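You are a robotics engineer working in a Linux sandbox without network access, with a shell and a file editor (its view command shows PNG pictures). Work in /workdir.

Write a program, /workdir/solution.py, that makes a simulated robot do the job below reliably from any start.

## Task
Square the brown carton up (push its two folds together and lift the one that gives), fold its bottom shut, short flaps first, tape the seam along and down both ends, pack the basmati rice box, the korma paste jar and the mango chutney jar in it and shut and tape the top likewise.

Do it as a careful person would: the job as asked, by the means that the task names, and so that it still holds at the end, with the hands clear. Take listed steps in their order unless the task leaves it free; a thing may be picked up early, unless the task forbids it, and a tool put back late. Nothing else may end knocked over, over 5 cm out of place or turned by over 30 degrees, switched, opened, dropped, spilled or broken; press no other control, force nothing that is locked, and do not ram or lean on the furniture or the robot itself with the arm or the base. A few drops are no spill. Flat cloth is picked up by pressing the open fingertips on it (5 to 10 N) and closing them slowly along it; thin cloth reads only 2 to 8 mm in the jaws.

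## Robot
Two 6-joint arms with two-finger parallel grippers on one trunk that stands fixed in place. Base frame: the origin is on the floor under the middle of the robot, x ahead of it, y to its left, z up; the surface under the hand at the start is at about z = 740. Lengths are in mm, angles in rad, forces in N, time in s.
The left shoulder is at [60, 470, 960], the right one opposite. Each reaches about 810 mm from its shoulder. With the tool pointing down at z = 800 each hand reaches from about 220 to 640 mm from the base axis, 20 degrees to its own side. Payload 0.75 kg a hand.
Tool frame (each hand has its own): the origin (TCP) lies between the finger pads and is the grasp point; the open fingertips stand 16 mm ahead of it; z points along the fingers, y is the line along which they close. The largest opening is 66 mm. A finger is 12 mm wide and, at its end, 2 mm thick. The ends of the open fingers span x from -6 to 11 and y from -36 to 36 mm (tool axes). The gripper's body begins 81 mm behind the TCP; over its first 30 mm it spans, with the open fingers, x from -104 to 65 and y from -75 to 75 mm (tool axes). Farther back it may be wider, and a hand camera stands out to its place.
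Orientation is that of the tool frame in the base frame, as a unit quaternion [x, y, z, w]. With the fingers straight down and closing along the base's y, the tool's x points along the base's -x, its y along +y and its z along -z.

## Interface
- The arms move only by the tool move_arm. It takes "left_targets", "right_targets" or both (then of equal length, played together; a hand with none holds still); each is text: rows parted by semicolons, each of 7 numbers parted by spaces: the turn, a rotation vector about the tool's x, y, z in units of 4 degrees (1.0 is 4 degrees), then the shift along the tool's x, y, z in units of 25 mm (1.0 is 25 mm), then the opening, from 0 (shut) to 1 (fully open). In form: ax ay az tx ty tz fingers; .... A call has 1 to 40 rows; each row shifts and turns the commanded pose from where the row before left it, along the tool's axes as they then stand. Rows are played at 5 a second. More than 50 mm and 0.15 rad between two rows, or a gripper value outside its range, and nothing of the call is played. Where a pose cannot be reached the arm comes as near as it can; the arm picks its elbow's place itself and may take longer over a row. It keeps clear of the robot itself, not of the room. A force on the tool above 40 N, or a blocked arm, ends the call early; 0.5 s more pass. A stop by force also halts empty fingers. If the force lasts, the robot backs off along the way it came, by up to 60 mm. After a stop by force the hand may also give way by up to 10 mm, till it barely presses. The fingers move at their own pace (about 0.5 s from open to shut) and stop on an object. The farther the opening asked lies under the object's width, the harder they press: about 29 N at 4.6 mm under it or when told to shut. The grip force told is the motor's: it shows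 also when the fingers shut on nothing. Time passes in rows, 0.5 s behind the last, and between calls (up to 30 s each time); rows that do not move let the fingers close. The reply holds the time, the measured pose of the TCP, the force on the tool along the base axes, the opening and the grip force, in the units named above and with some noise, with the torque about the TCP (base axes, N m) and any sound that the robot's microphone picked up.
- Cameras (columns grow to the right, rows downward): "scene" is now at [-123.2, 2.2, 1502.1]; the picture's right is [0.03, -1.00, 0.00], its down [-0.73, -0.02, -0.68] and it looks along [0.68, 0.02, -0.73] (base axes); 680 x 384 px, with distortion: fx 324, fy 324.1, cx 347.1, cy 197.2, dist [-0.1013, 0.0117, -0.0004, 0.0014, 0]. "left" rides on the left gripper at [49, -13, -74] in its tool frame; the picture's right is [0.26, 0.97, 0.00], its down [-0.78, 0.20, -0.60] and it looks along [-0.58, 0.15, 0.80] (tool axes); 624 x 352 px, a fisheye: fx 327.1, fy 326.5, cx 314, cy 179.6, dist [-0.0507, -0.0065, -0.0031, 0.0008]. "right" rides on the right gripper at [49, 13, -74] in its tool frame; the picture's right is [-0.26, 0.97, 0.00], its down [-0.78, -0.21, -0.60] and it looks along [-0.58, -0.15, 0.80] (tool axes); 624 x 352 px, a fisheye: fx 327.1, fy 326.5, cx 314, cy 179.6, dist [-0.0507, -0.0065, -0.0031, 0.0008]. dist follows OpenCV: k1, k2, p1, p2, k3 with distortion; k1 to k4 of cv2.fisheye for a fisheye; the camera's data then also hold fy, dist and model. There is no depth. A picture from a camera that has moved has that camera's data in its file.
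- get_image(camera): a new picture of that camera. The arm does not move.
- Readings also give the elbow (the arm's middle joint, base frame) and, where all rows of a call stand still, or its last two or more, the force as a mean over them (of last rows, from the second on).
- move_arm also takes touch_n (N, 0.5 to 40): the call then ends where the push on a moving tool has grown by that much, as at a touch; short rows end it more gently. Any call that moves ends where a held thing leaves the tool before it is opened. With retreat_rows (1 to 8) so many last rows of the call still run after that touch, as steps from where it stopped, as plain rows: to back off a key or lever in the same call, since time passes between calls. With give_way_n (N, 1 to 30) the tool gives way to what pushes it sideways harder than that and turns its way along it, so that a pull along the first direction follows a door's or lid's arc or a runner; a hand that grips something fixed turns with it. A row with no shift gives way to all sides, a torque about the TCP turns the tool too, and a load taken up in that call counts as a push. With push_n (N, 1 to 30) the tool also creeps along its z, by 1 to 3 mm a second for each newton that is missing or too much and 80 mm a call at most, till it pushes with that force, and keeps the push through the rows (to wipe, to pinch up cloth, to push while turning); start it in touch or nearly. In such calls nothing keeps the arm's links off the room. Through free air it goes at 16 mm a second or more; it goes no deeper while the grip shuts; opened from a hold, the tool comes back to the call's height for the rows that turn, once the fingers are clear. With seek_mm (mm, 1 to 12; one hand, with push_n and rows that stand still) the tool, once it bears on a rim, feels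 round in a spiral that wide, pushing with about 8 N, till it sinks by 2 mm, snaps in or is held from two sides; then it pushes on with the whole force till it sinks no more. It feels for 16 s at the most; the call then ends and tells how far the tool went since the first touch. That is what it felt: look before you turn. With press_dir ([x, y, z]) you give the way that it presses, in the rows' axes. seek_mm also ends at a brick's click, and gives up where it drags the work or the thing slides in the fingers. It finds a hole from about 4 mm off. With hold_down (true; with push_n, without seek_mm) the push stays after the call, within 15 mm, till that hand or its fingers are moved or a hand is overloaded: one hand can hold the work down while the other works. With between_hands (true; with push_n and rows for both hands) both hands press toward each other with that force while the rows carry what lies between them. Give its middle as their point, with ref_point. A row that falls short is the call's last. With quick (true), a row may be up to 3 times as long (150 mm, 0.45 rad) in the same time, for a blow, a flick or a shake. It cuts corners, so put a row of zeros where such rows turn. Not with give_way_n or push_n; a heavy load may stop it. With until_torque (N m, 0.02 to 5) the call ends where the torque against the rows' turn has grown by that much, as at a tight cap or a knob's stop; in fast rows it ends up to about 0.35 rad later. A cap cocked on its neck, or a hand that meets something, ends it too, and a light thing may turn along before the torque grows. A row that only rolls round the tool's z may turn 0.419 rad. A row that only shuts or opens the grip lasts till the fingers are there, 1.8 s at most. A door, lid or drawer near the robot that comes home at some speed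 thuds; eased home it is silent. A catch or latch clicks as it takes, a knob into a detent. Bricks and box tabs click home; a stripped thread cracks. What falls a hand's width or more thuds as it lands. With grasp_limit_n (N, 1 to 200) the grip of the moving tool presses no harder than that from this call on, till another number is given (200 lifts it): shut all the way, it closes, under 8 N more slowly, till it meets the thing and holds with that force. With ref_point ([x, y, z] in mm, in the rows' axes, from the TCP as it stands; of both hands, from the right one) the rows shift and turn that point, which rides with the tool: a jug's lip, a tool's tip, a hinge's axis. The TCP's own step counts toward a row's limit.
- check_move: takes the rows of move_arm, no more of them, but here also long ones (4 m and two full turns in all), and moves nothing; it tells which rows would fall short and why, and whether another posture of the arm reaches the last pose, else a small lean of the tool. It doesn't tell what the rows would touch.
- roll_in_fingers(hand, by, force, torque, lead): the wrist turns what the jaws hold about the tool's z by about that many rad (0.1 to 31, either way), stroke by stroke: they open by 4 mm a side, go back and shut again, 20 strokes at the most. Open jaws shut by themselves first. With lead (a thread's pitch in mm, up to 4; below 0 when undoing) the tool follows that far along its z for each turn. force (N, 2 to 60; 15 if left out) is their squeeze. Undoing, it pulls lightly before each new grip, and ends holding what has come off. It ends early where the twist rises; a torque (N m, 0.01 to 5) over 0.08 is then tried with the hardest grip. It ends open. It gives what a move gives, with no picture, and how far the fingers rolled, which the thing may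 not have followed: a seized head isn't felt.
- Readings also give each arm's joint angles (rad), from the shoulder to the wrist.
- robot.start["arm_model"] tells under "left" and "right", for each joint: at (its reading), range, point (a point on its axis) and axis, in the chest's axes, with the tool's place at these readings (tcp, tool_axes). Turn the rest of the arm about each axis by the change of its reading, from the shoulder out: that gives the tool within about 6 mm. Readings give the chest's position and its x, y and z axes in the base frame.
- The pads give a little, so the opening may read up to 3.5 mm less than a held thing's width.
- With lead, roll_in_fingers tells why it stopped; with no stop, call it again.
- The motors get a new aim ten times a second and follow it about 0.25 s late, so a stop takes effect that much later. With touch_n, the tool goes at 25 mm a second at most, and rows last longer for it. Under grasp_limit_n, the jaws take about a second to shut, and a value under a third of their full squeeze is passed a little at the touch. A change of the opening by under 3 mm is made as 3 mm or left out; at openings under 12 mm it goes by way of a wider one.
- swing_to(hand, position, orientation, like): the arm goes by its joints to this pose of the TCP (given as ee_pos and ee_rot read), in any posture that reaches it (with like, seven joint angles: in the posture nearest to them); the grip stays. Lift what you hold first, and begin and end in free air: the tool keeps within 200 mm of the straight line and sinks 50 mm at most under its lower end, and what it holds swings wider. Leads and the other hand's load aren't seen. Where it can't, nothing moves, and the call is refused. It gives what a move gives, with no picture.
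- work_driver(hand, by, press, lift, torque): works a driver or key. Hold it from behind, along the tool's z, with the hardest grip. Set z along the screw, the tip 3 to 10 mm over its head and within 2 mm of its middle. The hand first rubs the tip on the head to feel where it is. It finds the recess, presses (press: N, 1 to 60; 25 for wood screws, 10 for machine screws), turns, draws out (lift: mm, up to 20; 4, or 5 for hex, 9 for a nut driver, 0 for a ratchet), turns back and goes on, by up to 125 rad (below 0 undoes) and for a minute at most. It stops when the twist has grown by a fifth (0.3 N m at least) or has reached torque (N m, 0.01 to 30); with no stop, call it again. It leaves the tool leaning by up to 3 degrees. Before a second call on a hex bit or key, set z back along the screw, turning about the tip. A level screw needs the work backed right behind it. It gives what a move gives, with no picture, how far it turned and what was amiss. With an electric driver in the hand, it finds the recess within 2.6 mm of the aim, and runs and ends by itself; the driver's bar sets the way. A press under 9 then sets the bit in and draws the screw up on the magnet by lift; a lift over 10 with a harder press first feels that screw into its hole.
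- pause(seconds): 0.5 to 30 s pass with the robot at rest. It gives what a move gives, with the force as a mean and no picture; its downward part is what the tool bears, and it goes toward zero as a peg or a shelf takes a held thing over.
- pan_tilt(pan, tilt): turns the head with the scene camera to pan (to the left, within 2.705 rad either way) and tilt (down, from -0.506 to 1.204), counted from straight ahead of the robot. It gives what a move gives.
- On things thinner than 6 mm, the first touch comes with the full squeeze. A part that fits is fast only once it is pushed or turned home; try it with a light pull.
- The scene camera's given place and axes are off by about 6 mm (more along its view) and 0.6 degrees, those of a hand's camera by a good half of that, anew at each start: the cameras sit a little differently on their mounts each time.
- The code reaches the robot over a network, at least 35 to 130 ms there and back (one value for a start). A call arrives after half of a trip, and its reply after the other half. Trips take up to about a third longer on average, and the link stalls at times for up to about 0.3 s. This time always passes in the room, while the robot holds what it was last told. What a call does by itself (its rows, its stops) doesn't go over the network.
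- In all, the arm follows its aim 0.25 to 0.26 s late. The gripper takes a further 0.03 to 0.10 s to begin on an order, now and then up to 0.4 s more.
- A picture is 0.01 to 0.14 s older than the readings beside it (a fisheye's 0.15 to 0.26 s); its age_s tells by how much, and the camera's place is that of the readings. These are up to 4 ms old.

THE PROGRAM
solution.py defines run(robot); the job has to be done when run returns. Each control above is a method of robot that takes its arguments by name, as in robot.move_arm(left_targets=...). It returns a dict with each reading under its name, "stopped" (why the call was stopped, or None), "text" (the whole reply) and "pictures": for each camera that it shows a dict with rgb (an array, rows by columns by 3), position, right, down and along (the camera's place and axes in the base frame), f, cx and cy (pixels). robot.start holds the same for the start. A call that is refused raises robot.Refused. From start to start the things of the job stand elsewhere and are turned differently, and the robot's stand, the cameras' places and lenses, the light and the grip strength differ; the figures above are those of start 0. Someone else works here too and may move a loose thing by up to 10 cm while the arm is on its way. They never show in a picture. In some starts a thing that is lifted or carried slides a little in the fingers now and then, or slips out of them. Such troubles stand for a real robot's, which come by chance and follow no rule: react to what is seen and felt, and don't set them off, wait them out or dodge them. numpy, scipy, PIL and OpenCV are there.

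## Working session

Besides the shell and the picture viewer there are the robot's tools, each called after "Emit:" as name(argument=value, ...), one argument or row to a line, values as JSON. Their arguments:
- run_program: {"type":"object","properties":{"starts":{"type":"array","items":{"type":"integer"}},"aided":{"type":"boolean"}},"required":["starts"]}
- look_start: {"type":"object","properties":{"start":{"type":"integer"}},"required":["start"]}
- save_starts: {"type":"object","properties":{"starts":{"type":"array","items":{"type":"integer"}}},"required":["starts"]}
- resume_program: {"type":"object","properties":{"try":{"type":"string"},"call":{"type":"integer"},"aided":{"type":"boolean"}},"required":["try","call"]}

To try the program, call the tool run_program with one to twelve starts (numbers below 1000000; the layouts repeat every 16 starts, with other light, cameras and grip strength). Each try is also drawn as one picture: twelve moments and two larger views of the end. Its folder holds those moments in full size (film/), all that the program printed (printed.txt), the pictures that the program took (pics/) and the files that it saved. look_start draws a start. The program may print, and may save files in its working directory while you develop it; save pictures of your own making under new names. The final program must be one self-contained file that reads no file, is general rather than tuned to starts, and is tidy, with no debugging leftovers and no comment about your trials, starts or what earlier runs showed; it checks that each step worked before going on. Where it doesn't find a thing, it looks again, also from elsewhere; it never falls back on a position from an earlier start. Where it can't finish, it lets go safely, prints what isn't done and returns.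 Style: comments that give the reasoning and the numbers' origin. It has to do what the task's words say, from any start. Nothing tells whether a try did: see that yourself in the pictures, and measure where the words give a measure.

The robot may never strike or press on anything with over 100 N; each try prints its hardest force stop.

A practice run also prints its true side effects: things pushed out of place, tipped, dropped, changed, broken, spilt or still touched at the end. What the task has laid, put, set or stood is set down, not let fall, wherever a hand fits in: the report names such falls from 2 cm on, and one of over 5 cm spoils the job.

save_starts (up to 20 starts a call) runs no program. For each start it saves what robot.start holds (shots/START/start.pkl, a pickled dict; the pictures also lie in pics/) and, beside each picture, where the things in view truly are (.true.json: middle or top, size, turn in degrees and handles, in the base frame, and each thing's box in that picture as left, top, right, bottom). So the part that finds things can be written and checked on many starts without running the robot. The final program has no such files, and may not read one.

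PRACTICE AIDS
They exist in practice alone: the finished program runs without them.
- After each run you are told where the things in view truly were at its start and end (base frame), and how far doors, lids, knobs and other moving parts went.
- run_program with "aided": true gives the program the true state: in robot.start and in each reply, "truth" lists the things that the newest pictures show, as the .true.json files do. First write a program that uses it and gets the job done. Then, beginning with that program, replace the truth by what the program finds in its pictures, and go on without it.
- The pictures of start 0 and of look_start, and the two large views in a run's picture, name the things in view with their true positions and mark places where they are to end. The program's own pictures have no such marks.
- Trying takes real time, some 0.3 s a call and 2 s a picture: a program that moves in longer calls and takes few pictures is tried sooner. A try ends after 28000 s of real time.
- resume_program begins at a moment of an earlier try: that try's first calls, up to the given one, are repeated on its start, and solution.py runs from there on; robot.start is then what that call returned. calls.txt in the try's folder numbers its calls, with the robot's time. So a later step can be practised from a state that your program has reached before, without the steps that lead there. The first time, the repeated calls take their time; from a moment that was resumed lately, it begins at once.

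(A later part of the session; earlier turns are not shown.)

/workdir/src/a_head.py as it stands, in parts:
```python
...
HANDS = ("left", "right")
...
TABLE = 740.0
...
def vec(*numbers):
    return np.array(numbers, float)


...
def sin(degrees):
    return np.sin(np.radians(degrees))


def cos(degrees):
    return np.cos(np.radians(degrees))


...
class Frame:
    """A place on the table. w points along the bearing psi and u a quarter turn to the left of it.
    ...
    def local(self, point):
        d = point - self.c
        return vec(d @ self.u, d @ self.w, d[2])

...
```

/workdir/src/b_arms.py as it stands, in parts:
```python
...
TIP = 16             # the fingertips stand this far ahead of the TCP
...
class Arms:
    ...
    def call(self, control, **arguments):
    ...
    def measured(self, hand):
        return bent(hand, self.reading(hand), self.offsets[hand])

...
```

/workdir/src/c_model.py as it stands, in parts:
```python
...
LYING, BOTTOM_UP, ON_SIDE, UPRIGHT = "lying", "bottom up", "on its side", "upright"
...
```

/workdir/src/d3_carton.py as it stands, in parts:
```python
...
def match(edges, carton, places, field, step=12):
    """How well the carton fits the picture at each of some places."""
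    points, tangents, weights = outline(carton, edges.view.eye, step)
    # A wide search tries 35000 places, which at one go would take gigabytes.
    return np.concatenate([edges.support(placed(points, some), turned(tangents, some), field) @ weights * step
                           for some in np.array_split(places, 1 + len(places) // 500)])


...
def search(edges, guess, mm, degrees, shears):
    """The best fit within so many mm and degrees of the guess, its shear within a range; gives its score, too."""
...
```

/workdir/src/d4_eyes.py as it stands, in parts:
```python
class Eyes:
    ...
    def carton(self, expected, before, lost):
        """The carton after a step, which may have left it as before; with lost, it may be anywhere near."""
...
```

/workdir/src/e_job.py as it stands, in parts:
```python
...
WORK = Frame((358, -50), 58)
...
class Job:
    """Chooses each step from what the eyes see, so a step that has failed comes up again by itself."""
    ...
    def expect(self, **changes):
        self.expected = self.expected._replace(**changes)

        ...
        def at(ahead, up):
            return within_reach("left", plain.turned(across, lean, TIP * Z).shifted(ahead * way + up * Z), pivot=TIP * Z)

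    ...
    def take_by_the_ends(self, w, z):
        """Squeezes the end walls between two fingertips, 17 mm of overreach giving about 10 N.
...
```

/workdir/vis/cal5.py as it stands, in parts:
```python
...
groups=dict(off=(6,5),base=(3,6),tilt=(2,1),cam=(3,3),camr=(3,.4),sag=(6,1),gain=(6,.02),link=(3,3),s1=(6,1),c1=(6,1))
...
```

View /workdir/work/a.png

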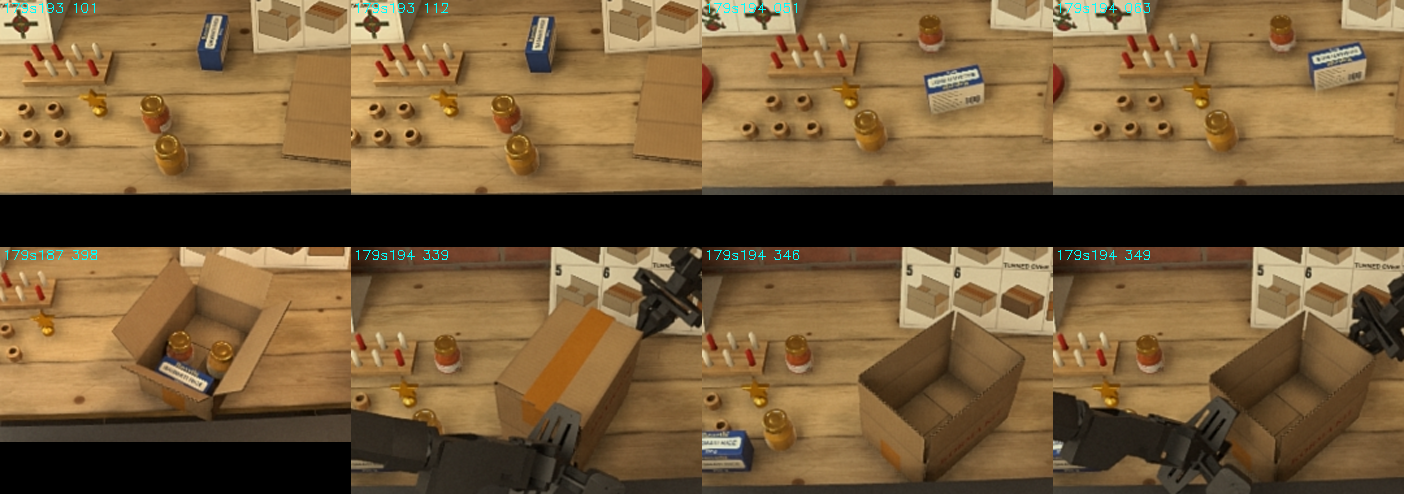

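```bash
cd /workdir && cp solution.py bak/solution179.py && cat dev/over.py
```

```text
# ---------------- development overlay ----------------
import os, pickle, sys, traceback, time
np.set_printoptions(precision=1, suppress=True, linewidth=220)
TRUTH = {}; FRESH = set(); N = [0]
def _short(n): return n.replace('brown carton ', '')
_call = Arms.call
def call(self, control, **k):
    N[0] += 1
    try: r = _call(self, control, **k)
    except Setback:
        N[0] -= 1; raise
    if control in ('get_image', 'move_arm') and r.get('truth'): FRESH.clear()
    for t in r.get('truth', []):
        TRUTH[_short(t['name'])] = t
        if control in ('get_image', 'move_arm'): FRESH.add(_short(t['name']))
    for l in r['text'].split('\n'):
        if not l.startswith(('time', 'left_', 'right_', 'chest', 'head pan', 'taken', 'stops so far', 'left joints allow', 'right joints allow', 'heard: rip')) or 'snap' in l or 'thud' in l: print(f'    >>[{N[0]}]', l[:250])
    if control == 'get_image':
        c = k['camera']; os.makedirs('p', exist_ok=True); p = r['pictures'][c]
        pickle.dump((p, r.get('truth'), {a: v for a, v in self.reply.items() if a not in ('pictures', 'truth')}, dict(NOTE)), open(f'p/{N[0]:03d}{c[0]}.pkl', 'wb'))
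    elif VERBOSE[0] and control in ('move_arm', 'swing_to'):
        hs = [h for h in HANDS if h + '_targets' in k or k.get('hand') == h]
        print(f'  [{N[0]}]', *[f'{h[0]} {self.measured(h).p.round().astype(int)} e{(self.measured(h).p - self.aim[h].p).round().astype(int)} F{self.force(h).round().astype(int)} w{self.width(h)} |' for h in hs], (gun_brief(self, r) if JOB[0].gun_rest else brief()) if control == 'move_arm' else '')
        if VERBOSE[0] > 1:
            if VERBOSE[0] == 2 and 'tape' in LOUD and not (JOB[0].gun_rest and self.measured('right').p[1] > -300): return r
            NOTE.clear(); NOTE['what'] = 'film'; self.call('get_image', camera='scene')
            if JOB[0].gun_rest: print('        ', gun_brief(self, r))
            for c in ('right', 'left')[:VERBOSE[0] - 2]: self.call('get_image', camera=c)
    return r
Arms.call = call
VERBOSE = [0]; NOTE = {}
WALLS = ('left', 'right', 'front', 'back')
def angles(all=False):
    return ' '.join(''.join(w[0] for w in k.split()) + f"={TRUTH[k]['now']:.0f}" for k in sorted(FRESH) if 'now' in TRUTH[k] and 1.5 < abs(TRUTH[k]['now']) and (k == "left wall" or not 88 < TRUTH[k]["now"] < 92) and k not in ('back wall', 'right wall'))
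def gun_brief(a, r):
    j = JOB[0]; f = j.carton.frame; top = vec(0, 0, HINGE.get(j.carton.stance, 0) + 2); m = a.measured('right')
    return f'est {(j.roller_at(f) - top).round().astype(int)}' + (f' true {(f.local(true_roller(TRUTH, m.axes)) - top).round().astype(int)}' if 'red tape gun' in FRESH else '') + ' RIP' * r['text'].replace('grip', '').count('rip')
def brief():
    try: c = true_carton(TRUTH, FRESH, JOB[0].carton)
    except Exception: c = None
    return (f"({c.frame.c[0]:.0f},{c.frame.c[1]:.0f}) {wrap(c.frame.psi):.0f} t{NOTE['tilt']:.0f} " if c else '') + angles()
def true_carton(T, fresh, guess=None):
    sh = next((f(T[k]['now']) for k, f in (('left wall', lambda a: a), ('right wall', lambda a: a), ('back wall', lambda a: 180 - a)) if k in fresh and 'now' in T[k]), T['left wall']['now'] if 'left wall' in T else guess.shear if guess else 90)
    d = vec(-sin(sh), -cos(sh), 0)
    mid = {'front': -76.75 * d, 'back': 76.75 * d, 'left': 111.75 * Y, 'right': -111.75 * Y}
    if sh < 60:
        o = -75 * d; n = vec(-cos(sh), sin(sh), 0); e = 3.5 * X
        mid = {'front': o, 'back': -o - e, 'left': 110 * Y - e, 'right': -110 * Y}
    A, B = [], []
    for s in WALLS:
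        k = 'brown carton' if s == 'front' else s + ' wall'
        if k in fresh: A.append(mid[s]); B.append(T[k]['centre'])
        for end, z in (('bottom', -1), ('top', 1)):
            k = f'{s} {end} flap'
            if k in fresh: A.append(mid[s] + z * Z * (51 if s in ('front', 'back') else 47)); B.append(T[k]['pivot'])
    if 'brown carton' in fresh and 'inside' in fresh:
        C = vec(*T['brown carton']['centre']); y = heading(T['brown carton']['yaw']); y = y * np.sign(y @ (guess.frame.u if guess else Y))
        A += [mid['front'] + vec(-76.5, 0, -45), mid['front'] + 100 * Y]; B += [T['inside']['top'], C + 100 * y]
    if len(A) < 3: return None
    A, B = np.array(A), np.array(B, float); R = Rotation.align_vectors(B - B.mean(0), A - A.mean(0))[0].as_matrix(); c = B.mean(0) - R @ A.mean(0)
    st = max(((LYING, -R[2, 0]), (ON_SIDE, R[2, 0]), (UPRIGHT, R[2, 2]), (BOTTOM_UP, -R[2, 2]), ('end', abs(R[2, 1]))), key=lambda x: x[1])
    if st[0] == LYING: c = c + R @ mid['front']
    flaps = tuple(T[k]['now'] if k in T else (guess.flaps[i] if guess else 0) for i, k in enumerate(f'{s} {e} flap' for e in ('bottom', 'top') for s in WALLS))
    out = Carton(st[0], Frame(c, bearing(R[:, 1]) - 90), sh, flaps); NOTE['tilt'] = np.degrees(np.arccos(min(1, st[1]))); NOTE['z'] = c[2]
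    return out
def tell(c): return f'{c.stance} {c.frame.c[:2]} psi {wrap(c.frame.psi):.1f} sh {c.shear:.0f} flaps {np.round(c.flaps).astype(int)}'
TNAME = {RICE: 'basmati rice box', KORMA: 'korma paste jar', MANGO: 'mango chutney jar'}
def true_gun(T):
    g = T['red tape gun']; return Frame(g['centre'], g['yaw'])
def true_roller(T, axes):
    g = T['red tape gun']; C = vec(*g['centre']); e = unit(C - g['handles'][0]); up = -(axes @ turn(Y, -GUN_LEAN))[:, 2]
    gz = unit(up - e * (e @ up)); gx = turn(gz, -10.36) @ e
    return C + 138 * gx - 55 * np.cross(gz, gx)
def after(cls, name, report, what=None):
    old = getattr(cls, name)
    def new(s, *a, **k):
        NOTE.clear(); NOTE.update(what=what or name, args=plain(a)); t = time.process_time()
        r = old(s, *a, **k)
        try: print(f'   [{N[0]}] {name} {time.process_time() - t:.1f}s:', report(r, *a, **k))
        except Exception as x: print(f'   [{N[0]}] {name}: (no report: {x!r})')
        return r
    new.__name__ = name; setattr(cls, name, new)
def plain(o):
    if type(o).__name__ in ('Pose', 'Carton', 'Good'): return {'_t': type(o).__name__, 'a': plain(tuple(o))}
    if isinstance(o, Frame): return {'_t': 'Frame', 'a': (o.c, o.psi)}
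    if type(o) in (list, tuple): return type(o)(map(plain, o))
    if type(o) is dict: return {k: plain(v) for k, v in o.items()}
    return o
def r_carton(c, guess, *a):
    t = true_carton(TRUTH, FRESH, guess) if TRUTH else None
    if t is None: return tell(c)
    pickle.dump((t.stance, t.frame.c, t.frame.psi, t.shear, t.flaps, NOTE['tilt'], NOTE['z']), open(f'p/{N[0]:03d}.true', 'wb'))
    d = t.frame.local(c.frame.c)[:2]; dpsi = wrap(c.frame.psi - t.frame.psi); bad = norm(d) > 12 or abs(dpsi) > 4 or abs(c.shear - t.shear) > 8 or c.stance != t.stance
    return f"{tell(c)} | err {d} {dpsi:.1f} true {t.stance if t.stance != c.stance else ''} sh {t.shear:.0f} {np.round(t.flaps).astype(int)} tilt {NOTE['tilt']:.0f}" + (' EYE-OFF' if bad else '')
def r_good(n, g):
    t = TRUTH.get(TNAME[n]); return f'{n[0]} {g.p} {g.yaw:.0f}' + (f" err {(g.p - t['centre'])[:2]} {wrap(g.yaw - t['yaw'], 180) if n == RICE else 0:.0f} z {t['centre'][2]:.0f} tilt {t.get('tilt')}" if t else '')
def r_gun(g, *a):
    t = true_gun(TRUTH) if 'red tape gun' in TRUTH else None
    return f'{g.c[:2]} {g.psi:.0f}' + (f' err {(g.c - t.c)[:2]} {wrap(g.psi - t.psi):.0f}' if t else '')
def r_roller(r, guess, *a):
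    m = JOB[0].arms.measured('right'); G = turn(Y, GUN_LEAN); f = JOB[0].carton.frame
    return f'{G @ r} guess {G @ guess} at {f.local(m.p + m.axes @ r)}' + (f' true {f.local(true_roller(TRUTH, m.axes))}' if 'red tape gun' in FRESH else '')
after(Eyes, 'calibrate', lambda r, c: ' '.join(map(str, [*JOB[0].arms.offsets.values(), *JOB[0].eyes.mounts.values()])), 'calib')
after(Eyes, 'carton', r_carton); after(Eyes, 'carton_by_hands', r_carton); after(Eyes, 'carton_under_hand', lambda r, h, c: c.frame.local(r.c)[:2])
after(Eyes, 'goods', lambda r, *a: ' | '.join(r_good(n, g) for n, g in r.items()))
after(Eyes, 'good_under_hand', lambda r, n, g: r_good(n, r), 'good'); after(Eyes, 'room', lambda *a: '')
after(Eyes, 'gun', r_gun); after(Eyes, 'gun_under_hand', r_gun, 'gun hover'); after(Eyes, 'roller', r_roller); after(Eyes, 'tape_on', lambda r, c: r)
_find = Eyes.find
def find(s, what, hand, detect, least, view=None):
    def told(v):
        r = detect(v); print(f'      {what} score {r[0]:.2f}' + (' LOW' if r[0] < least else '')); return r
    return _find(s, what, hand, told, least, view)
Eyes.find = find
import warnings; warnings.simplefilter("ignore")
JOB = []
def save(job):
    os.makedirs('state', exist_ok=True); a = job.arms
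    pickle.dump(plain(dict(job={k: v for k, v in vars(job).items() if k not in ('arms', 'eyes')}, aim=a.aim, cal=(a.offsets, job.eyes.mounts), i=STEP[0], T=TRUTH,
                           reply={k: v for k, v in a.reply.items() if k != 'pictures'})), open(f'state/{N[0]}.pkl', 'wb')); STEP[1] = N[0]
STEP = [0, 0]
class Enough(Exception): pass
_to_do, _count, _back = Job.to_do, Job.count, Job.stand_back
def to_do(s): save(s); print(f'-- @{N[0]}'); return _to_do(s)
def count(s, name):
    if name != 'setback':
        STEP[0] += 1
        if name == STOP or STEP[0] > LAST: raise Enough
        VERBOSE[0] = LOUD.get(name, 1); print(f'== {STEP[0]} {name} @{STEP[1]} t={s.arms.reply["time"]:.0f} real {time.time() - T0:.0f}')
    elif s.tries[name] >= PATIENCE: raise GiveUp('patience')
    return _count(s, name)
def where(): return ' < '.join(f'{f.name}:{f.lineno}' for f in traceback.extract_tb(sys.exc_info()[2])[::-1] if f.name not in ('new', 'call', 'go_on', 'work', 'run', 'find'))
def stand_back(s):
    print(f'!! [{N[0]}] {sys.exc_info()[1]} :: {where()}')
    NOTE.clear(); NOTE['what'] = 'film'; s.arms.call('get_image', camera='scene'); _back(s)
Job.to_do, Job.count, Job.stand_back = to_do, count, stand_back
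def revive(o):
    if isinstance(o, dict): return globals()[o['_t']](*map(revive, o['a'])) if '_t' in o else {k: revive(v) for k, v in o.items()}
    if type(o) in (list, tuple): return type(o)(map(revive, o))
    return o
def run(robot):
    old = sys.stdout; sys.stdout = open('log.txt', 'w', buffering=1)
    job = Job(robot); JOB.append(job)
    try:
        if RESUME:
            st, n = min(((revive(pickle.load(open(f'/workdir/runs/{r}/state/{c}.pkl', 'rb'))), c) for r, c in RESUME), key=lambda x: abs(x[0]['reply']['time'] - robot.start.get('time', 0)))
            vars(job).update(st['job']); job.arms.aim = st['aim']; job.arms.offsets, job.eyes.mounts = st['cal']; STEP[0] = st['i']; TRUTH.update(st['T']); N[0] = n; job.arms.reply = st['reply']
            job.tries = Counter(job.tries); job.tries['setback'] = 0; job.go_on(lost=True)
        else: job.work()
        print('== done @', N[0], f'real {time.time() - T0:.0f}')
    except Enough: print('== enough @', N[0])
    except Exception as x:
        print(f'!! END [{N[0]}] {x!r} :: {where()}')
        try: NOTE['what'] = 'film'; job.arms.call('get_image', camera='scene')
        except Exception: pass
    sys.stdout = old
T0 = time.time()
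```

```bash
cd /workdir && for s in 178 180; do grep -n "tip_over" runs/178_start$s/log.txt | head; done; n=$(grep -n "tip_over" runs/178_start178/log.txt | head -1 | cut -d: -f1); sed -n "$((n-3)),$((n+28))p" runs/178_start178/log.txt | cut -c1-230; cat src/c_model.py
```

```text
293:== 13 tip_over @261 t=563 real 682
299:tip_over: the carton is not between the fingertips
300:!! [267] the carton is not between the fingertips :: through:2261 < tip_over:2285
291:== 12 tip_over @264 t=564 real 690
297:tip_over: the carton is not between the fingertips
298:!! [270] the carton is not between the fingertips :: through:2261 < tip_over:2285
-- @261
      carton score 585.50
   [262] carton 0.3s: bottom up [357.9 -64.5] psi 60.4 sh 90 flaps [90 90 90 90  0  0  0  0] | err [3.8 1.1] 1.3 true  sh 88 [91 90 90 90 -1  0  1  0] tilt 0
== 13 tip_over @261 t=563 real 682
  [263] l [ 174   66 1011] e[ 0  5 -6] F[ 0  8 -1] w0.0 | r [ 359 -259 1011] e[-2 -4 -6] F[-8 -3 -2] w0.0 | (360,-67) 59 t0 lw=88
  [264] l [203 -44 862] e[ 1  2 -4] F[-1 -2  4] w0.0 | r [ 451 -194  863] e[ 0 -2 -3] F[1 0 3] w0.0 | (360,-67) 59 t0 lw=88
   [265] carton_by_hands 0.3s: bottom up [358.6 -64.8] psi 60.4 sh 90 flaps [90 90 90 90  0  0  0  0] | err [2.6 1. ] 1.3 true  sh 88 [91 90 90 90 -1  0  1  0] tilt 0
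  [266] l [216 -64 857] e[-21   0  -9] F[-8 17  4] w0.0 | r [ 431 -192  852] e[ 14 -20 -14] F[19  1 -4] w0.0 | (357,-74) 61 t0 ftf=2 lw=88
  [267] l [271   2 935] e[ -2   1 -16] F[  2 -12  -2] w0.0 | r [ 454 -110  943] e[ 0 -4 -8] F[-13  -8  -2] w0.0 | (363,-116) 26 t0 lw=88
tip_over: the carton is not between the fingertips
!! [267] the carton is not between the fingertips :: through:2261 < tip_over:2285
  [269] l [ 272    1 1019] e[ -1   1 -21] F[ 1 -2 -6] w0.0 | (363,-116) 26 t0 lw=88
  [270] r [ 456 -107 1016] e[  2  -1 -24] F[ 7  4 -3] w0.0 | (363,-116) 26 t0 lw=88
  [271] l [ 302  470 1056] e[ 29 470  16] F[8 0 2] w0.0 | 
  [272] r [ 301 -469 1056] e[-154 -362   16] F[6 1 4] w0.0 | 
-- @272
      carton score 682.63
   [273] carton 1.3s: upright [ 357.9 -111.1] psi 26.7 sh 90 flaps [90 90 90 90  0  0  0  0]
== 14 splay @272 t=589 real 706
  [274] l [243 117 942] e[ 0  1 -3] F[0 0 4] w0.0 | r [ 325 -302  944] e[-1 -2 -1] F[ 0 -1  4] w0.0 | (363,-116) 26 t0 lw=88
  [275] l [293  20 833] e[ 0  2 -4] F[ 1 -2  4] w0.0 | r [ 418 -243  834] e[-1 -1 -2] F[2 0 4] w0.0 | (363,-116) 26 t0 lw=88
   [276] carton_by_hands 0.2s: upright [ 358.6 -112.4] psi 26.6 sh 90 flaps [90 90 90 90  0  0  0  0] | err [ 5.2 -2.8] 0.6 true  sh 88 [90 90 90 90 -1  0  1  0] tilt 0
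  [277] l [307  -5 824] e[ -4  12 -12] F[-11  23   8] w0.0 | r [ 417 -230  830] e[ 15 -23  -6] F[ 8 -8  2] w0.0 | (366,-117) 27 t0 lw=88
  [278] l [260  10 824] e[-10   1 -12] F[-4  3  1] w0.0 | r [ 467 -132  830] e[ 20 -26  -6] F[ -3 -10   2] w0.0 | (366,-60) 56 t0 lw=88
  [279] l [238  34 824] e[  3   2 -12] F[ 4 -9 -1] w0.0 | r [ 478 -130  828] e[-4 -2 -8] F[-13  -7   2] w0.0 | (346,-34) 57 t1 lw=88
  [280] l [196 135 935] e[  2   1 -10] F[ 2 -8  0] w0.0 | r [ 396 -198  934] e[ -1  -1 -11] F[11  5 -2] w0.0 | (343,-32) 56 t0 lw=88
  [281] l [ 299  470 1052] e[105 336 107] F[ 2  0 -6] w0.0 | 
  [282] r [ 302 -469 1056] e[ -95 -272  111] F[7 0 3] w0.0 | 
      carton score 968.13
   [283] carton 0.6s: upright [338.8 -28.9] psi 56.1 sh 90 flaps [90 90 90 90  0  0  0  0] | err [ 6.5 -0.5] 0.1 true  sh 88 [90 90 90 90  0  0  1  0] tilt 1
  [284] l [181 156 943] e[ 1  2 -2] F[0 0 4] w0.0 | r [ 371 -190  939] e[-3 -3 -6] F[-7 -4  0] w0.0 | (344,-32) 56 t0 lw=88
  [285] l [218  54 833] e[ 0  3 -3] F[-1 -1  4] w0.0 | r [ 456 -116  832] e[ 0 -3 -4] F[2 0 2] w0.0 | (344,-32) 56 t0 lw=88

# ------------------------------------------------------------------------------------------------
# The things of the job, as measured
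# ------------------------------------------------------------------------------------------------

HALF_LONG, HALF_SHORT, CARD = 110, 75, 3.5     # half the carton's inside, and the card's thickness
HALF_WALL, FLAP = 51, 76
SHORT_DROP = 4                                 # the short flaps hinge one card's thickness under the long ones
LYING, BOTTOM_UP, ON_SIDE, UPRIGHT = "lying", "bottom up", "on its side", "upright"
# Height of the upper long flaps' hinges: on its open top flaps, and on its shut bottom.
HINGE = {BOTTOM_UP: TABLE + 177, UPRIGHT: TABLE + 105}
SHUT = {BOTTOM_UP: (90,) * 4 + (0,) * 4, UPRIGHT: (90,) * 8}


class Carton(namedtuple("Carton", "stance frame shear flaps")):
    """Shear is the angle at the left fold: 2 when flat, 90 when square.

    Flaps are the bottom's left, right, front and back, then the top's: 0 in line with the wall,
    90 shut. The frame is at the middle of the lowest wall when lying, else at the carton's middle.
    """


Good = namedtuple("Good", "p yaw")
RICE, KORMA, MANGO = "rice box", "korma jar", "mango jar"
GOODS = (RICE, KORMA, MANGO)
RICE_HALF, JAR_RADIUS, LID_RADIUS = (52.5, 23), 27, 22
GOOD_TOP, LYING_HALF = TABLE + 66, 33          # all three are equally high


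def discs(name, middle, yaw):
    """Middles of the jar-sized discs that cover a thing: the rice box counts as three in a row."""
    return [middle + along * heading(yaw) for along in ((-32, 0, 32) if name == RICE else (0,))]


class Gun(Frame):
    """The tape gun on its side, w running from the handle toward the roller. Flipped, with its side plate up, it is mirrored."""

    def __init__(self, centre, psi, flipped=False):
        super().__init__(centre, psi)
        self.flipped, self.u = flipped, -self.u if flipped else self.u


HANDLE_U, HANDLE_W, HANDLE_HALF, HANDLE_TOP = -17, (-156, -30), 11, TABLE + 44
HANDLE_END, NOSE = -130, 152                   # w of the hindmost grip and of the roller's front
ROLL = (10, 38)                                # (u, w) of the roll's axle
# The right hand holds the handle with its fingers leaned toward the roller, which is then here in the tool's axes.
GUN_LEAN = 45
ROLLER, ROLLER_AXLE, ROLLER_RADIUS = turn(Y, -GUN_LEAN) @ vec(186, 35, 12), turn(Y, -GUN_LEAN) @ Z, 13
SAG = 4                                        # the gun's nose droops by this angle, so it is gripped as much the other way
LEANED = turn(Z, 180) @ DOWN @ turn(Y, GUN_LEAN + SAG)
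TWIST = 7                                      # pressed on a wall, the gun twists in the jaws by this angle
TAPE_DOWN = 52                                 # the roller's way down each end; the tape reaches some 15 mm farther
```

```bash
cd /workdir && cat > work/tipstat.py <<'E'
import glob,re,numpy as np
rows=[]
for f in sorted(glob.glob('runs/1[4-7]*/log.txt')):
    L=open(f).read().split('\n')
    for i,l in enumerate(L):
        if re.match(r'== \d+ tip_over',l):
            M=[x for x in L[i+1:i+9] if re.match(r'  \[\d+\] l .*\| r ',x)]
            if len(M)<4: continue
            def P(x):
                v=[np.array(list(map(int,g.split()))) for g in re.findall(r'\[([-\d ]+ [-\d]+)\]',x)]
                c=re.search(r'\((-?\d+),(-?\d+)\) (-?\d+) t(\d+)',x)
                return v,(list(map(int,c.groups())) if c else None)
            v,c=P(M[2]); v2,c2=P(M[3])
            if c is None: continue
            a=np.radians(c[2]); w=np.array([np.cos(a),np.sin(a),0]); u=np.array([-np.sin(a),np.cos(a),0]); C=np.array([c[0],c[1],0])
            sq=lambda v:u@v[1]-u@v[4]
            print(f[5:-8],'L w%4.0f z%4d  R w%4.0f z%4d'%(w@(v[0]-C),v[0][2],w@(v[3]-C),v[3][2]),'sq %2.0f -> %2.0f'%(sq(v),sq(v2)),c2,'SLIP' if sq(v2)<17 else '')
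E
python3 work/tipstat.py > work/t.txt; wc -l work/t.txt; grep SLIP work/t.txt; tail -42 work/t.txt | grep -v SLIP; grep -n "def fingers_at" -A14 src/*.py
```

```text
71 work/t.txt
163_start139 L w -62 z 856  R w -73 z 851 sq 39 ->  2 [389, -13, 60, 0] SLIP
171_start162 L w -57 z 857  R w -68 z 851 sq 41 ->  0 [403, 18, 62, 0] SLIP
174_start162 L w -60 z 856  R w -66 z 852 sq 40 ->  3 [323, -139, 57, 0] SLIP
178_start178 L w -60 z 857  R w -67 z 852 sq 40 ->  4 [363, -116, 26, 0] SLIP
178_start180 L w -56 z 856  R w -69 z 850 sq 39 ->  2 [325, -124, 44, 0] SLIP
163_start134 L w -58 z 857  R w -68 z 851 sq 43 -> 42 [358, -42, 59, 24] 
163_start135 L w -55 z 857  R w -71 z 850 sq 41 -> 41 [371, -35, 58, 14] 
163_start136 L w -58 z 856  R w -70 z 851 sq 43 -> 42 [381, -42, 57, 9] 
163_start137 L w -59 z 856  R w -72 z 850 sq 43 -> 42 [366, -35, 59, 13] 
163_start138 L w -58 z 857  R w -72 z 851 sq 42 -> 42 [371, -22, 61, 4] 
171_start149 L w -51 z 857  R w -66 z 853 sq 41 -> 40 [380, -31, 58, 7] 
171_start152 L w -54 z 857  R w -68 z 851 sq 42 -> 41 [381, -41, 57, 11] 
171_start154 L w -55 z 858  R w -71 z 851 sq 42 -> 41 [370, -37, 58, 21] 
171_start155 L w -60 z 857  R w -76 z 850 sq 39 -> 39 [383, -31, 58, 9] 
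171_start156 L w -55 z 856  R w -69 z 852 sq 40 -> 39 [376, -29, 58, 7] 
171_start157 L w -60 z 857  R w -70 z 850 sq 41 -> 40 [369, -23, 60, 5] 
171_start158 L w -57 z 857  R w -70 z 851 sq 42 -> 41 [360, -42, 62, 25] 
171_start159 L w -57 z 857  R w -71 z 851 sq 43 -> 42 [373, -29, 60, 2] 
171_start160 L w -57 z 856  R w -71 z 851 sq 41 -> 41 [368, -37, 57, 16] 
171_start161 L w -56 z 855  R w -69 z 851 sq 41 -> 40 [374, -32, 57, 9] 
174_start158 L w -59 z 856  R w -71 z 851 sq 42 -> 41 [375, -26, 60, 6] 
174_start162 L w -63 z 855  R w -64 z 856 sq 41 -> 38 [352, -103, 57, 38] 
174_start163 L w -54 z 857  R w -65 z 853 sq 41 -> 40 [378, -34, 56, 5] 
174_start164 L w -55 z 857  R w -69 z 850 sq 39 -> 39 [383, -27, 58, 4] 
174_start165 L w -53 z 856  R w -67 z 853 sq 42 -> 41 [369, -48, 57, 23] 
174_start166 L w -56 z 856  R w -73 z 852 sq 43 -> 42 [370, -36, 57, 14] 
174_start167 L w -59 z 857  R w -67 z 851 sq 42 -> 40 [368, -33, 59, 10] 
174_start168 L w -60 z 856  R w -65 z 852 sq 43 -> 42 [382, -43, 57, 8] 
174_start169 L w -60 z 856  R w -75 z 850 sq 43 -> 43 [376, -36, 60, 4] 
174_start170 L w -61 z 857  R w -69 z 852 sq 43 -> 41 [373, -25, 61, 4] 
174_start171 L w -58 z 856  R w -71 z 851 sq 40 -> 39 [365, -46, 58, 24] 
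174_start172 L w -54 z 857  R w -68 z 850 sq 40 -> 39 [379, -29, 59, 6] 
178_start162 L w -57 z 856  R w -64 z 851 sq 40 -> 39 [370, -52, 58, 25] 
178_start173 L w -60 z 856  R w -70 z 852 sq 40 -> 39 [379, -41, 55, 2] 
178_start174 L w -60 z 856  R w -74 z 851 sq 40 -> 39 [368, -36, 57, 10] 
178_start175 L w -57 z 856  R w -73 z 851 sq 42 -> 42 [368, -29, 61, 4] 
178_start176 L w -58 z 856  R w -70 z 851 sq 41 -> 40 [373, -36, 57, 7] 
178_start177 L w -57 z 855  R w -66 z 851 sq 41 -> 41 [357, -51, 57, 25] 
178_start179 L w -54 z 856  R w -67 z 851 sq 41 -> 40 [380, -29, 58, 3] 
178_start181 L w -54 z 856  R w -67 z 852 sq 40 -> 40 [368, -29, 60, 11] 
178_start182 L w -57 z 857  R w -71 z 851 sq 42 -> 42 [370, -44, 60, 13] 
178_start183 L w -57 z 857  R w -70 z 851 sq 41 -> 40 [362, -47, 58, 17] 
src/b_arms.py:101:def fingers_at(hand, tip, outward, lean, camera, grip=0):
src/b_arms.py-102-    """Fingertips at a point, the wrist leaned outward, the hand's camera turned from there by so many degrees."""
src/b_arms.py-103-    x = turn(Z, camera) @ outward
src/b_arms.py-104-    axes = turn(np.cross(Z, outward), lean) @ tool_axes(-Z, np.cross(-Z, x))
src/b_arms.py-105-    return within_reach(hand, Pose(tip - TIP * axes[:, 2], axes, grip))
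src/b_arms.py-106-
src/b_arms.py-107-
src/b_arms.py-108-def overreach(hand, point, force):
src/b_arms.py-109-    """How far beyond a point the soft arm must aim to push on it with a force (N).
src/b_arms.py-110-
src/b_arms.py-111-    The waist gives about 0.75 degrees per N m and shoulder and elbow a third of that; along the
src/b_arms.py-112-    arm only the wrist gives.
src/b_arms.py-113-    """
src/b_arms.py-114-    out = level(point - SHOULDER[hand])
src/b_arms.py-115-    lever = out @ out / 1000
```

```bash
cd /workdir && cat > work/x_tip.py <<'E'

def body(T, fresh):
    d = vec(-1, 0, 0); mid = {'front': -76.75 * d, 'back': 76.75 * d, 'left': 111.75 * Y, 'right': -111.75 * Y}
    A, B = [], []
    for s in WALLS:
        k = 'brown carton' if s == 'front' else s + ' wall'
        if k in fresh: A.append(mid[s]); B.append(T[k]['centre'])
        for end, z in (('bottom', -1), ('top', 1)):
            k = f'{s} {end} flap'
            if k in fresh: A.append(mid[s] + z * Z * (51 if s in ('front', 'back') else 47)); B.append(T[k]['pivot'])
    A, B = np.array(A), np.array(B, float); R = Rotation.align_vectors(B - B.mean(0), A - A.mean(0))[0].as_matrix()
    return R, B.mean(0) - R @ A.mean(0)
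def tipinfo(j):
    try: R, c = body(TRUTH, FRESH)
    except Exception as x: return print('   no body', x)
    tips = {h: j.arms.measured(h).p + TIP * j.arms.measured(h).axes[:, 2] for h in HANDS}
    print('      TIP turned %.0f centre' % np.degrees(np.arctan2(R[2, 0], -R[2, 2])), WORK.local(c).round(), 'tips in body', *[(R.T @ (tips[h] - c)).round() for h in HANDS])
def tip_over(self):
    frame, w, z = self.carton.frame, -60, TABLE + 113
    through = self.take_by_the_ends(w, z); tipinfo(self)
    self.expect(stance=ON_SIDE, frame=Frame(WORK.at(0, 35, 0), WORK.psi))
    S = [(frame, w + dw, z + dz) for dw, dz in ((2, 15), (7, 30), (20, 50), (45, 72), (75, 85))]
    try:
        for part in PARTS:
            through(*[S[i] for i in part], step=5); tipinfo(self)
    except Setback: tipinfo(self)
    self.arms.call('get_image', camera='scene')
    raise Enough
Job.tip_over = tip_over
PARTS = [(0, 1, 2, 3, 4)]
E
./bld from=178_start178@261,178_start180@264,174_start162@$(grep -m1 "tip_over @" runs/174_start162/log.txt | sed 's/.*@\([0-9]*\).*/\1/') x=work/x_tip.py; grep -m1 "tip_over @" runs/174_start162/log.txt; sed -n 119,286p src/b_arms.py
```

```text
== 13 tip_over @261 t=560 real 676
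            + Z * force[2] * (0.0045 * lever + 0.2))


class Arms:
    """Moves the arms by absolute poses. The robot takes steps from its last aim, so that is kept here.

    Each joint truly stands some degrees from its reading. All poses outside this class are true ones.
    """

    def __init__(self, robot):
        self.robot, self.reply = robot, robot.start
        self.offsets = {h: np.zeros(6) for h in HANDS}
        self.aim = {h: self.measured(h).gripping(min(1, self.width(h) / OPENING)) for h in HANDS}

    def call(self, control, **arguments):
        try:
            reply = getattr(self.robot, control)(**arguments)
        except self.robot.Refused as refusal:
            raise Setback(f"{control} was refused: {refusal}") from None
        if "left_ee_pos" in reply:
            self.reply = reply
        return reply

    def reading(self, hand):
        return Pose(vec(*self.reply[hand + "_ee_pos"]), Rotation.from_quat(self.reply[hand + "_ee_rot"]).as_matrix())

    def measured(self, hand):
        return bent(hand, self.reading(hand), self.offsets[hand])

    def as_read(self, hand, pose):
        return bent(hand, pose, -self.offsets[hand])

    def width(self, hand):
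        return self.reply[hand + "_width"]

    def holds(self, hand):
        return self.aim[hand].grip == 0 and self.width(hand) > 1.5

    def force(self, hand):
        return vec(*self.reply[hand + "_contact_force"])

    def heard(self, sound):
        return sound in (self.reply.get("heard") or "")

    def play(self, paths, **options):
        """Plays a pose a row for each hand. A call that ends early is a setback."""
        for hand, path in paths.items():
            joints = [joints_for(hand, pose) for pose in path]
            if any(q is None or (q < JOINT_LOW).any() or (q > JOINT_HIGH).any() for q in joints):
                raise Setback(f"the {hand} arm cannot follow its way to {path[-1].p.round()}")
        for first in range(0, max(map(len, paths.values())), 40):
            rows = {}
            for hand, path in paths.items():
                lines = []
                for pose in path[first:first + 40]:
                    pose = pose.gripping(self.aim[hand].grip if pose.grip is None else pose.grip)
                    start, end = self.as_read(hand, self.aim[hand]), self.as_read(hand, pose)
                    spin = np.degrees(Rotation.from_matrix(start.axes.T @ end.axes).as_rotvec()) / 4
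                    shift = start.axes.T @ (end.p - start.p) / 25
                    lines.append(" ".join(f"{n:.4f}" for n in (*spin, *shift, pose.grip)))
                    self.aim[hand] = pose
                rows[hand + "_targets"] = ";".join(lines)
            reply = self.call("move_arm", **rows, **options)
            if reply["stopped"] or "out of reach" in reply["text"] or "clear of" in reply["text"]:
                for hand in paths:
                    self.aim[hand] = self.measured(hand).gripping(self.aim[hand].grip)
                why = reply["stopped"] or "an arm fell short of its way"
                raise Slip(why) if "left the tool" in why else Setback(why)

    def glide(self, ways, step=30, spin=6, rest=0, **options):
        """Straight lines through each hand's pose or poses, the hands abreast, at most step mm and spin degrees a row."""
        ways = {h: [way] if isinstance(way, Pose) else way for h, way in ways.items()}
        paths = {h: [self.aim[h]] for h in ways}
        for goals in zip(*ways.values()):
            legs = [(paths[h][-1], goal) for h, goal in zip(ways, goals)]
            count = int(np.ceil(max(max(norm(b.p - a.p) / step, angle_between(a.axes, b.axes) / spin, 1)
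                                    for a, b in legs)))
            for hand, (a, b) in zip(ways, legs):
                swing = Rotation.from_matrix(a.axes.T @ b.axes).as_rotvec()
                paths[hand] += [Pose(a.p + (b.p - a.p) * t, a.axes @ Rotation.from_rotvec(swing * t).as_matrix(), b.grip)
                                for t in np.arange(1, count + 1) / count]
        self.play({h: path[1:] + path[-1:] * rest for h, path in paths.items()}, **options)

    def shift(self, steps, **options):
        self.glide({h: self.aim[h].shifted(step) for h, step in steps.items()}, **options)

    def raised(self, hand, height):
        """The hand's aim, straight up to at least this height, leaned if the arm needs that."""
        return within_reach(hand, self.aim[hand].shifted(Z * max(0, height - self.aim[hand].p[2])))

    def grip(self, openings, force=FULL_GRIP):
        """Four still rows let the fingers get there."""
        self.glide({h: self.aim[h].gripping(opening) for h, opening in openings.items()}, rest=3, grasp_limit_n=force)

    def let_go(self, openings):
        """Takes the sideways strain out of the arms first, or they would spring off and take a light thing along."""
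        self.glide({h: [self.aim[h].shifted(level(self.measured(h).p - self.aim[h].p)).gripping(grip)
                        for grip in (self.aim[h].grip, opening)] for h, opening in openings.items()}, rest=3)

    def swing(self, goals, step=42, spin=7.5):
        """Through free air by the joints, which takes a long turn of the tool the way round that the wrist allows."""
        ends = {h: (joints_for(h, self.aim[h]), joints_for(h, goal)) for h, goal in goals.items()}
        if any(q is None for pair in ends.values() for q in pair):
            raise Setback("a pose is out of reach")
        count = 1
        while True:
            paths = {h: [pose_for(h, a + (b - a) * t).gripping(goals[h].grip) for t in np.linspace(0, 1, count + 1)]
                     for h, (a, b) in ends.items()}
            if all(norm(b.p - a.p) < step and angle_between(a.axes, b.axes) < spin
                   for path in paths.values() for a, b in zip(path, path[1:])):
                return self.play({h: path[1:] for h, path in paths.items()})
            count += 1 + count // 6

    def put_at(self, hand, pose):
        """The robot's own joint move. Its aim is absolute, so it also mends ours after stops and pushes."""
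        goal, sign = self.as_read(hand, pose), -SIDE[hand]
        waist, shoulder, elbow, roll, pitch, twist = np.radians(joints_for(hand, goal, np.inf))
        self.call("swing_to", hand=hand, position=goal.p.tolist(),
                  orientation=Rotation.from_matrix(goal.axes).as_quat().tolist(),
                  like=[float(q) for q in (sign * waist, shoulder, 0, elbow, sign * roll, pitch, sign * twist)])
        self.aim[hand] = pose.gripping(self.aim[hand].grip)

    def settle(self, points, weights=(1, 1, 0), within=5):
        """Weight and friction leave the tool off its aim: move the aim by the miss. Friction swallows less than 5 mm."""
        for _ in range(2):
            misses = {h: (point - self.measured(h).p) * weights for h, point in points.items()}
            misses = {h: miss for h, miss in misses.items() if norm(miss) > within}
            if not misses:
                return
            self.shift(misses, step=8, rest=1)

    def set_down(self, heights, doubt=4):
        """Lowers hands, which should come to bear within doubt mm of those heights, till they stop following their aim."""
        self.shift({h: Z * min(0, z + 9 - self.measured(h).p[2]) for h, z in heights.items()}, step=8, rest=1)
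        sinking, friction = list(heights), {h: np.clip(self.force(h)[2], 4, 7) for h in heights}
        for _ in range(11):
            before = {h: self.measured(h).p[2] for h in sinking}
            self.shift({h: -4 * Z for h in sinking}, rest=1)
            borne = {h: self.force(h)[2] - friction[h] for h in sinking}
            # Well above the table, a hand that stands still is more likely held by its joints' friction.
            sinking = [h for h in sinking if (borne[h] < 14 if before[h] > heights[h] + doubt
                                              else borne[h] < 5 and before[h] - self.measured(h).p[2] > 1.5)]
            if not sinking:
                return
        raise Setback(f"the {sinking[0]} hand does not come down where the table should be")

    @staticmethod
    def aside(hand, pose, height):
        """A pose over the work and nearer to the hand's shoulder, where the tool can turn clear of the other hand."""
        p = pose.p + 110 * unit(level(SHOULDER[hand] - pose.p))
        return within_reach(hand, pose._replace(p=vec(p[0], p[1], max(p[2], height))))

    def come(self, goals, height):
        """From home to poses over the work, whose highest part the fingertips clear at the given height."""
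        self.swing({h: self.aside(h, goal, height) for h, goal in goals.items()})
        self.glide({h: [within_reach(h, goal.shifted(Z * max(0, height - goal.p[2]))), goal]
                    for h, goal in goals.items()}, step=25, rest=1)

    def leave(self, hands, height):
        """Straight up to the given height, aside and home."""
        ways = {}
        for hand in hands:
            over = self.raised(hand, height)
            ways[hand] = [over, self.aside(hand, over, height)]
        self.glide(ways, step=20)
        for hand in hands:
            self.put_at(hand, HOME[hand])
```

Emit:
resume_program(
  try="178_start178",
  call=261,
  aided=true,
)

```text
start 178: the program ran to its end; ended at 581 s after 7 calls; force stops 0; side effects: kit carton left is still touched; picture: runs/180_start178/film.png
truly, at the start (base frame, mm): brown carton middle [401.0, -248.0, 742.0], turned -102.0 degrees; basmati rice box middle [400.0, 42.0, 773.0], turned 103.0 degrees; brown carton inside top [357.0, -239.0, 818.0], turned -102.0 degrees; korma paste jar middle [312.0, 194.0, 773.0], turned 125.0 degrees; mango chutney jar middle [545.0, 93.0, 773.0], turned -130.0 degrees; lid middle [312.0, 194.0, 802.0], turned 125.0 degrees; brown carton left bottom flap middle [325.0, -196.0, 748.0], turned to 0.0 degrees (shut 90.0, open 0.0); brown carton front bottom flap middle [314.0, -229.0, 742.0], turned to 0.0 degrees (shut 90.0, open 0.0); brown carton left wall middle [408.0, -214.0, 748.0], turned to 2.0 degrees (shut 90.0, open 0.0); gold star middle [395.0, 245.0, 777.0], turned -90.0 degrees; lid middle [545.0, 93.0, 802.0], turned -130.0 degrees; brown carton back bottom flap middle [282.0, -376.0, 751.0], turned to 0.0 degrees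 (shut 90.0, open 0.0); brown carton left top flap middle [491.0, -232.0, 748.0], turned to 0.0 degrees (shut 90.0, open 0.0); brown carton front top flap middle [487.0, -267.0, 742.0], turned to 0.0 degrees (shut 90.0, open 0.0); wooden bead middle [330.0, 306.0, 752.0], turned 90.0 degrees; brown carton back wall middle [369.0, -395.0, 751.0], turned to 178.0 degrees (shut 90.0, open 0.0)
truly, at the end (base frame, mm): brown carton middle [397.0, -34.0, 911.0], turned -31.0 degrees; basmati rice box middle [517.0, 176.0, 773.0], turned 179.0 degrees; korma paste jar middle [312.0, 194.0, 773.0], turned 125.0 degrees; mango chutney jar middle [273.0, 263.0, 773.0], turned -137.0 degrees; brown carton left wall middle [285.0, 2.0, 847.0], turned to 88.0 degrees (shut 90.0, open 0.0); brown carton left top flap middle [246.0, -67.0, 876.0], turned to -0.7 degrees (shut 90.0, open 0.0); brown carton front top flap middle [356.0, -107.0, 941.0], turned to 0.8 degrees (shut 90.0, open 0.0); brown carton right top flap middle [438.0, -182.0, 860.0], turned to 0.2 degrees (shut 90.0, open 0.0); brown carton right wall middle [477.0, -112.0, 831.0], turned to 88.0 degrees (shut 90.0, open 0.0); brown carton left bottom flap middle [340.0, 21.0, 829.0], turned to 90.0 degrees (shut 90.0, open 0.0); brown carton front bottom flap middle [411.0, -2.0, 858.0], turned to 90.3 degrees (shut 90.0, open 0.0); brown carton back bottom flap middle [397.0, -25.0, 785.0], turned to 90.3 degrees (shut 90.0, open 0.0); brown carton back top flap middle [325.0, -149.0, 797.0], turned to 0.2 degrees (shut 90.0, open 0.0); brown carton back wall middle [365.0, -76.0, 767.0], turned to 92.0 degrees (shut 90.0, open 0.0); lid middle [312.0, 194.0, 802.0], turned 125.0 degrees; carton leaflet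 middle [660.0, -252.0, 873.0], turned -96.0 degrees
truly, parts that move: brown carton left bottom flap turns from 90 (shut) to 0 (open) degrees: 0 at the start, -0.4 to 149.8 on the way, 90 at the end; brown carton front bottom flap turns from 90 (shut) to 0 (open) degrees: 0 at the start, -3 to 90.5 on the way, 90.3 at the end; brown carton left wall turns from 90 (shut) to 0 (open) degrees: 2 at the start, 2 to 135 on the way, 88 at the end; brown carton back bottom flap turns from 90 (shut) to 0 (open) degrees: 0 at the start, -3 to 90.5 on the way, 90.3 at the end; brown carton left top flap turns from 90 (shut) to 0 (open) degrees: 0 at the start, -0.8 to 0 on the way, -0.7 at the end; brown carton front top flap turns from 90 (shut) to 0 (open) degrees: 0 at the start, -1.3 to 5.7 on the way, 0.8 at the end; brown carton back wall turns from 90 (shut) to 0 (open) degrees: 178 at the start, 45 to 178 on the way, 92 at the end; brown carton back top flap turns from 90 (shut) to 0 (open) degrees: 0 at the start, -1.7 to 4.9 on the way, 0.2 at the end
```

```bash
cd /workdir; cat $(ls -dt runs/* | head -1)/log.txt | cut -c1-200
```

```text
-- @261
      carton score 606.39
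   [262] carton 1.1s: bottom up [359.1 -64.5] psi 60.6 sh 90 flaps [90 90 90 90  0  0  0  0] | err [2.8 1.7] 1.5 true  sh 88 [91 90 90 90 -1  0  1  0] tilt 0
== 13 tip_over @261 t=563 real 435
  [263] l [ 174   66 1011] e[ 0  5 -6] F[-1  8 -1] w0.0 | r [ 361 -259 1011] e[-3 -5 -6] F[-8 -3 -2] w0.0 | (360,-67) 59 t0 lw=88
  [264] l [203 -44 862] e[-1  2 -4] F[ 0 -2  4] w0.0 | r [ 452 -192  863] e[-1 -1 -3] F[2 0 3] w0.0 | (360,-67) 59 t0 lw=88
   [265] carton_by_hands 0.3s: bottom up [359.1 -65.1] psi 60.4 sh 90 flaps [90 90 90 90  0  0  0  0] | err [2.  0.8] 1.1 true  sh 88 [91 90 90 90 -1  0  1  0] tilt 0
  [266] l [217 -64 857] e[-20   1  -9] F[-8 18  3] w0.0 | r [ 433 -192  852] e[ 14 -20 -14] F[18  0 -4] w0.0 | (358,-74) 62 t0 ftf=2 lw=88
      TIP turned 0 centre [-13. -21. 867.] tips in body [ 60. 119.  23.] [  60. -115.   28.]
  [267] l [272   2 933] e[ -3   2 -18] F[  3 -14  -2] w0.0 | r [ 455 -110  943] e[ 0 -3 -8] F[-13  -7  -2] w0.0 | (381,-55) 59 t20 lw=88
      TIP turned 110 centre [-22.   8. 840.] tips in body [ 68. 119.  31.] [ 87. -78.  38.]
== enough @ 268
```

```bash
cd /workdir && sed -i 's/^PARTS = .*/PARTS = [(0,), (1,), (2,), (3,), (4,)]/' work/x_tip.py && ./bld from=178_start178@261 x=work/x_tip.py
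```

```text
(no output)
```

Emit:
resume_program(
  try="178_start178",
  call=261,
  aided=true,
)

```text
start 178: the program ran to its end; ended at 583 s after 11 calls; force stops 0; side effects: kit carton right is still touched; kit carton left is still touched; picture: runs/181_start178/film.png
truly, at the start (base frame, mm): brown carton middle [401.0, -248.0, 742.0], turned -102.0 degrees; basmati rice box middle [400.0, 42.0, 773.0], turned 103.0 degrees; brown carton inside top [357.0, -239.0, 818.0], turned -102.0 degrees; korma paste jar middle [312.0, 194.0, 773.0], turned 125.0 degrees; mango chutney jar middle [545.0, 93.0, 773.0], turned -130.0 degrees; lid middle [312.0, 194.0, 802.0], turned 125.0 degrees; brown carton left bottom flap middle [325.0, -196.0, 748.0], turned to 0.0 degrees (shut 90.0, open 0.0); brown carton front bottom flap middle [314.0, -229.0, 742.0], turned to 0.0 degrees (shut 90.0, open 0.0); brown carton left wall middle [408.0, -214.0, 748.0], turned to 2.0 degrees (shut 90.0, open 0.0); gold star middle [395.0, 245.0, 777.0], turned -90.0 degrees; lid middle [545.0, 93.0, 802.0], turned -130.0 degrees; brown carton back bottom flap middle [282.0, -376.0, 751.0], turned to 0.0 degrees (shut 90.0, open 0.0); brown carton left top flap middle [491.0, -232.0, 748.0], turned to 0.0 degrees (shut 90.0, open 0.0); brown carton front top flap middle [487.0, -267.0, 742.0], turned to 0.0 degrees (shut 90.0, open 0.0); wooden bead middle [330.0, 306.0, 752.0], turned 90.0 degrees; brown carton back wall middle [369.0, -395.0, 751.0], turned to 178.0 degrees (shut 90.0, open 0.0)
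truly, at the end (base frame, mm): brown carton middle [385.0, -35.0, 937.0], turned -31.0 degrees; basmati rice box middle [517.0, 176.0, 773.0], turned 179.0 degrees; brown carton inside top [403.0, -6.0, 855.0], turned -31.0 degrees; korma paste jar middle [312.0, 194.0, 773.0], turned 125.0 degrees; mango chutney jar middle [273.0, 263.0, 773.0], turned -137.0 degrees; brown carton left wall middle [286.0, 12.0, 860.0], turned to 88.0 degrees (shut 90.0, open 0.0); brown carton left top flap middle [243.0, -60.0, 871.0], turned to -0.7 degrees (shut 90.0, open 0.0); brown carton right wall middle [479.0, -103.0, 861.0], turned to 88.0 degrees (shut 90.0, open 0.0); brown carton right top flap middle [435.0, -175.0, 873.0], turned to 0.2 degrees (shut 90.0, open 0.0); brown carton front top flap middle [340.0, -111.0, 948.0], turned to 1.1 degrees (shut 90.0, open 0.0); brown carton front bottom flap middle [409.0, 3.0, 893.0], turned to 90.2 degrees (shut 90.0, open 0.0); brown carton back wall middle [380.0, -56.0, 785.0], turned to 92.0 degrees (shut 90.0, open 0.0); brown carton back top flap middle [335.0, -131.0, 797.0], turned to 0.2 degrees (shut 90.0, open 0.0); lid middle [312.0, 194.0, 802.0], turned 125.0 degrees; carton leaflet middle [660.0, -252.0, 873.0], turned -96.0 degrees; lid middle [273.0, 263.0, 802.0], turned -137.0 degrees
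truly, parts that move: brown carton left bottom flap turns from 90 (shut) to 0 (open) degrees: 0 at the start, 0 to 90.8 on the way, 90 at the end; brown carton front bottom flap turns from 90 (shut) to 0 (open) degrees: 0 at the start, 0 to 90.3 on the way, 90.2 at the end; brown carton left wall turns from 90 (shut) to 0 (open) degrees: 2 at the start, 2 to 88 on the way, 88 at the end; brown carton back bottom flap turns from 90 (shut) to 0 (open) degrees: 0 at the start, 0 to 90.3 on the way, 90.3 at the end; brown carton left top flap turns from 90 (shut) to 0 (open) degrees: 0 at the start, -0.7 to 0 on the way, -0.7 at the end; brown carton front top flap turns from 90 (shut) to 0 (open) degrees: 0 at the start, 0 to 2.1 on the way, 1.1 at the end; brown carton back wall turns from 90 (shut) to 0 (open) degrees: 178 at the start, 92 to 178 on the way, 92 at the end; brown carton right bottom flap turns from 90 (shut) to 0 (open) degrees: 90.2 at the start, 90 to 90.2 on the way, 90 at the end
```

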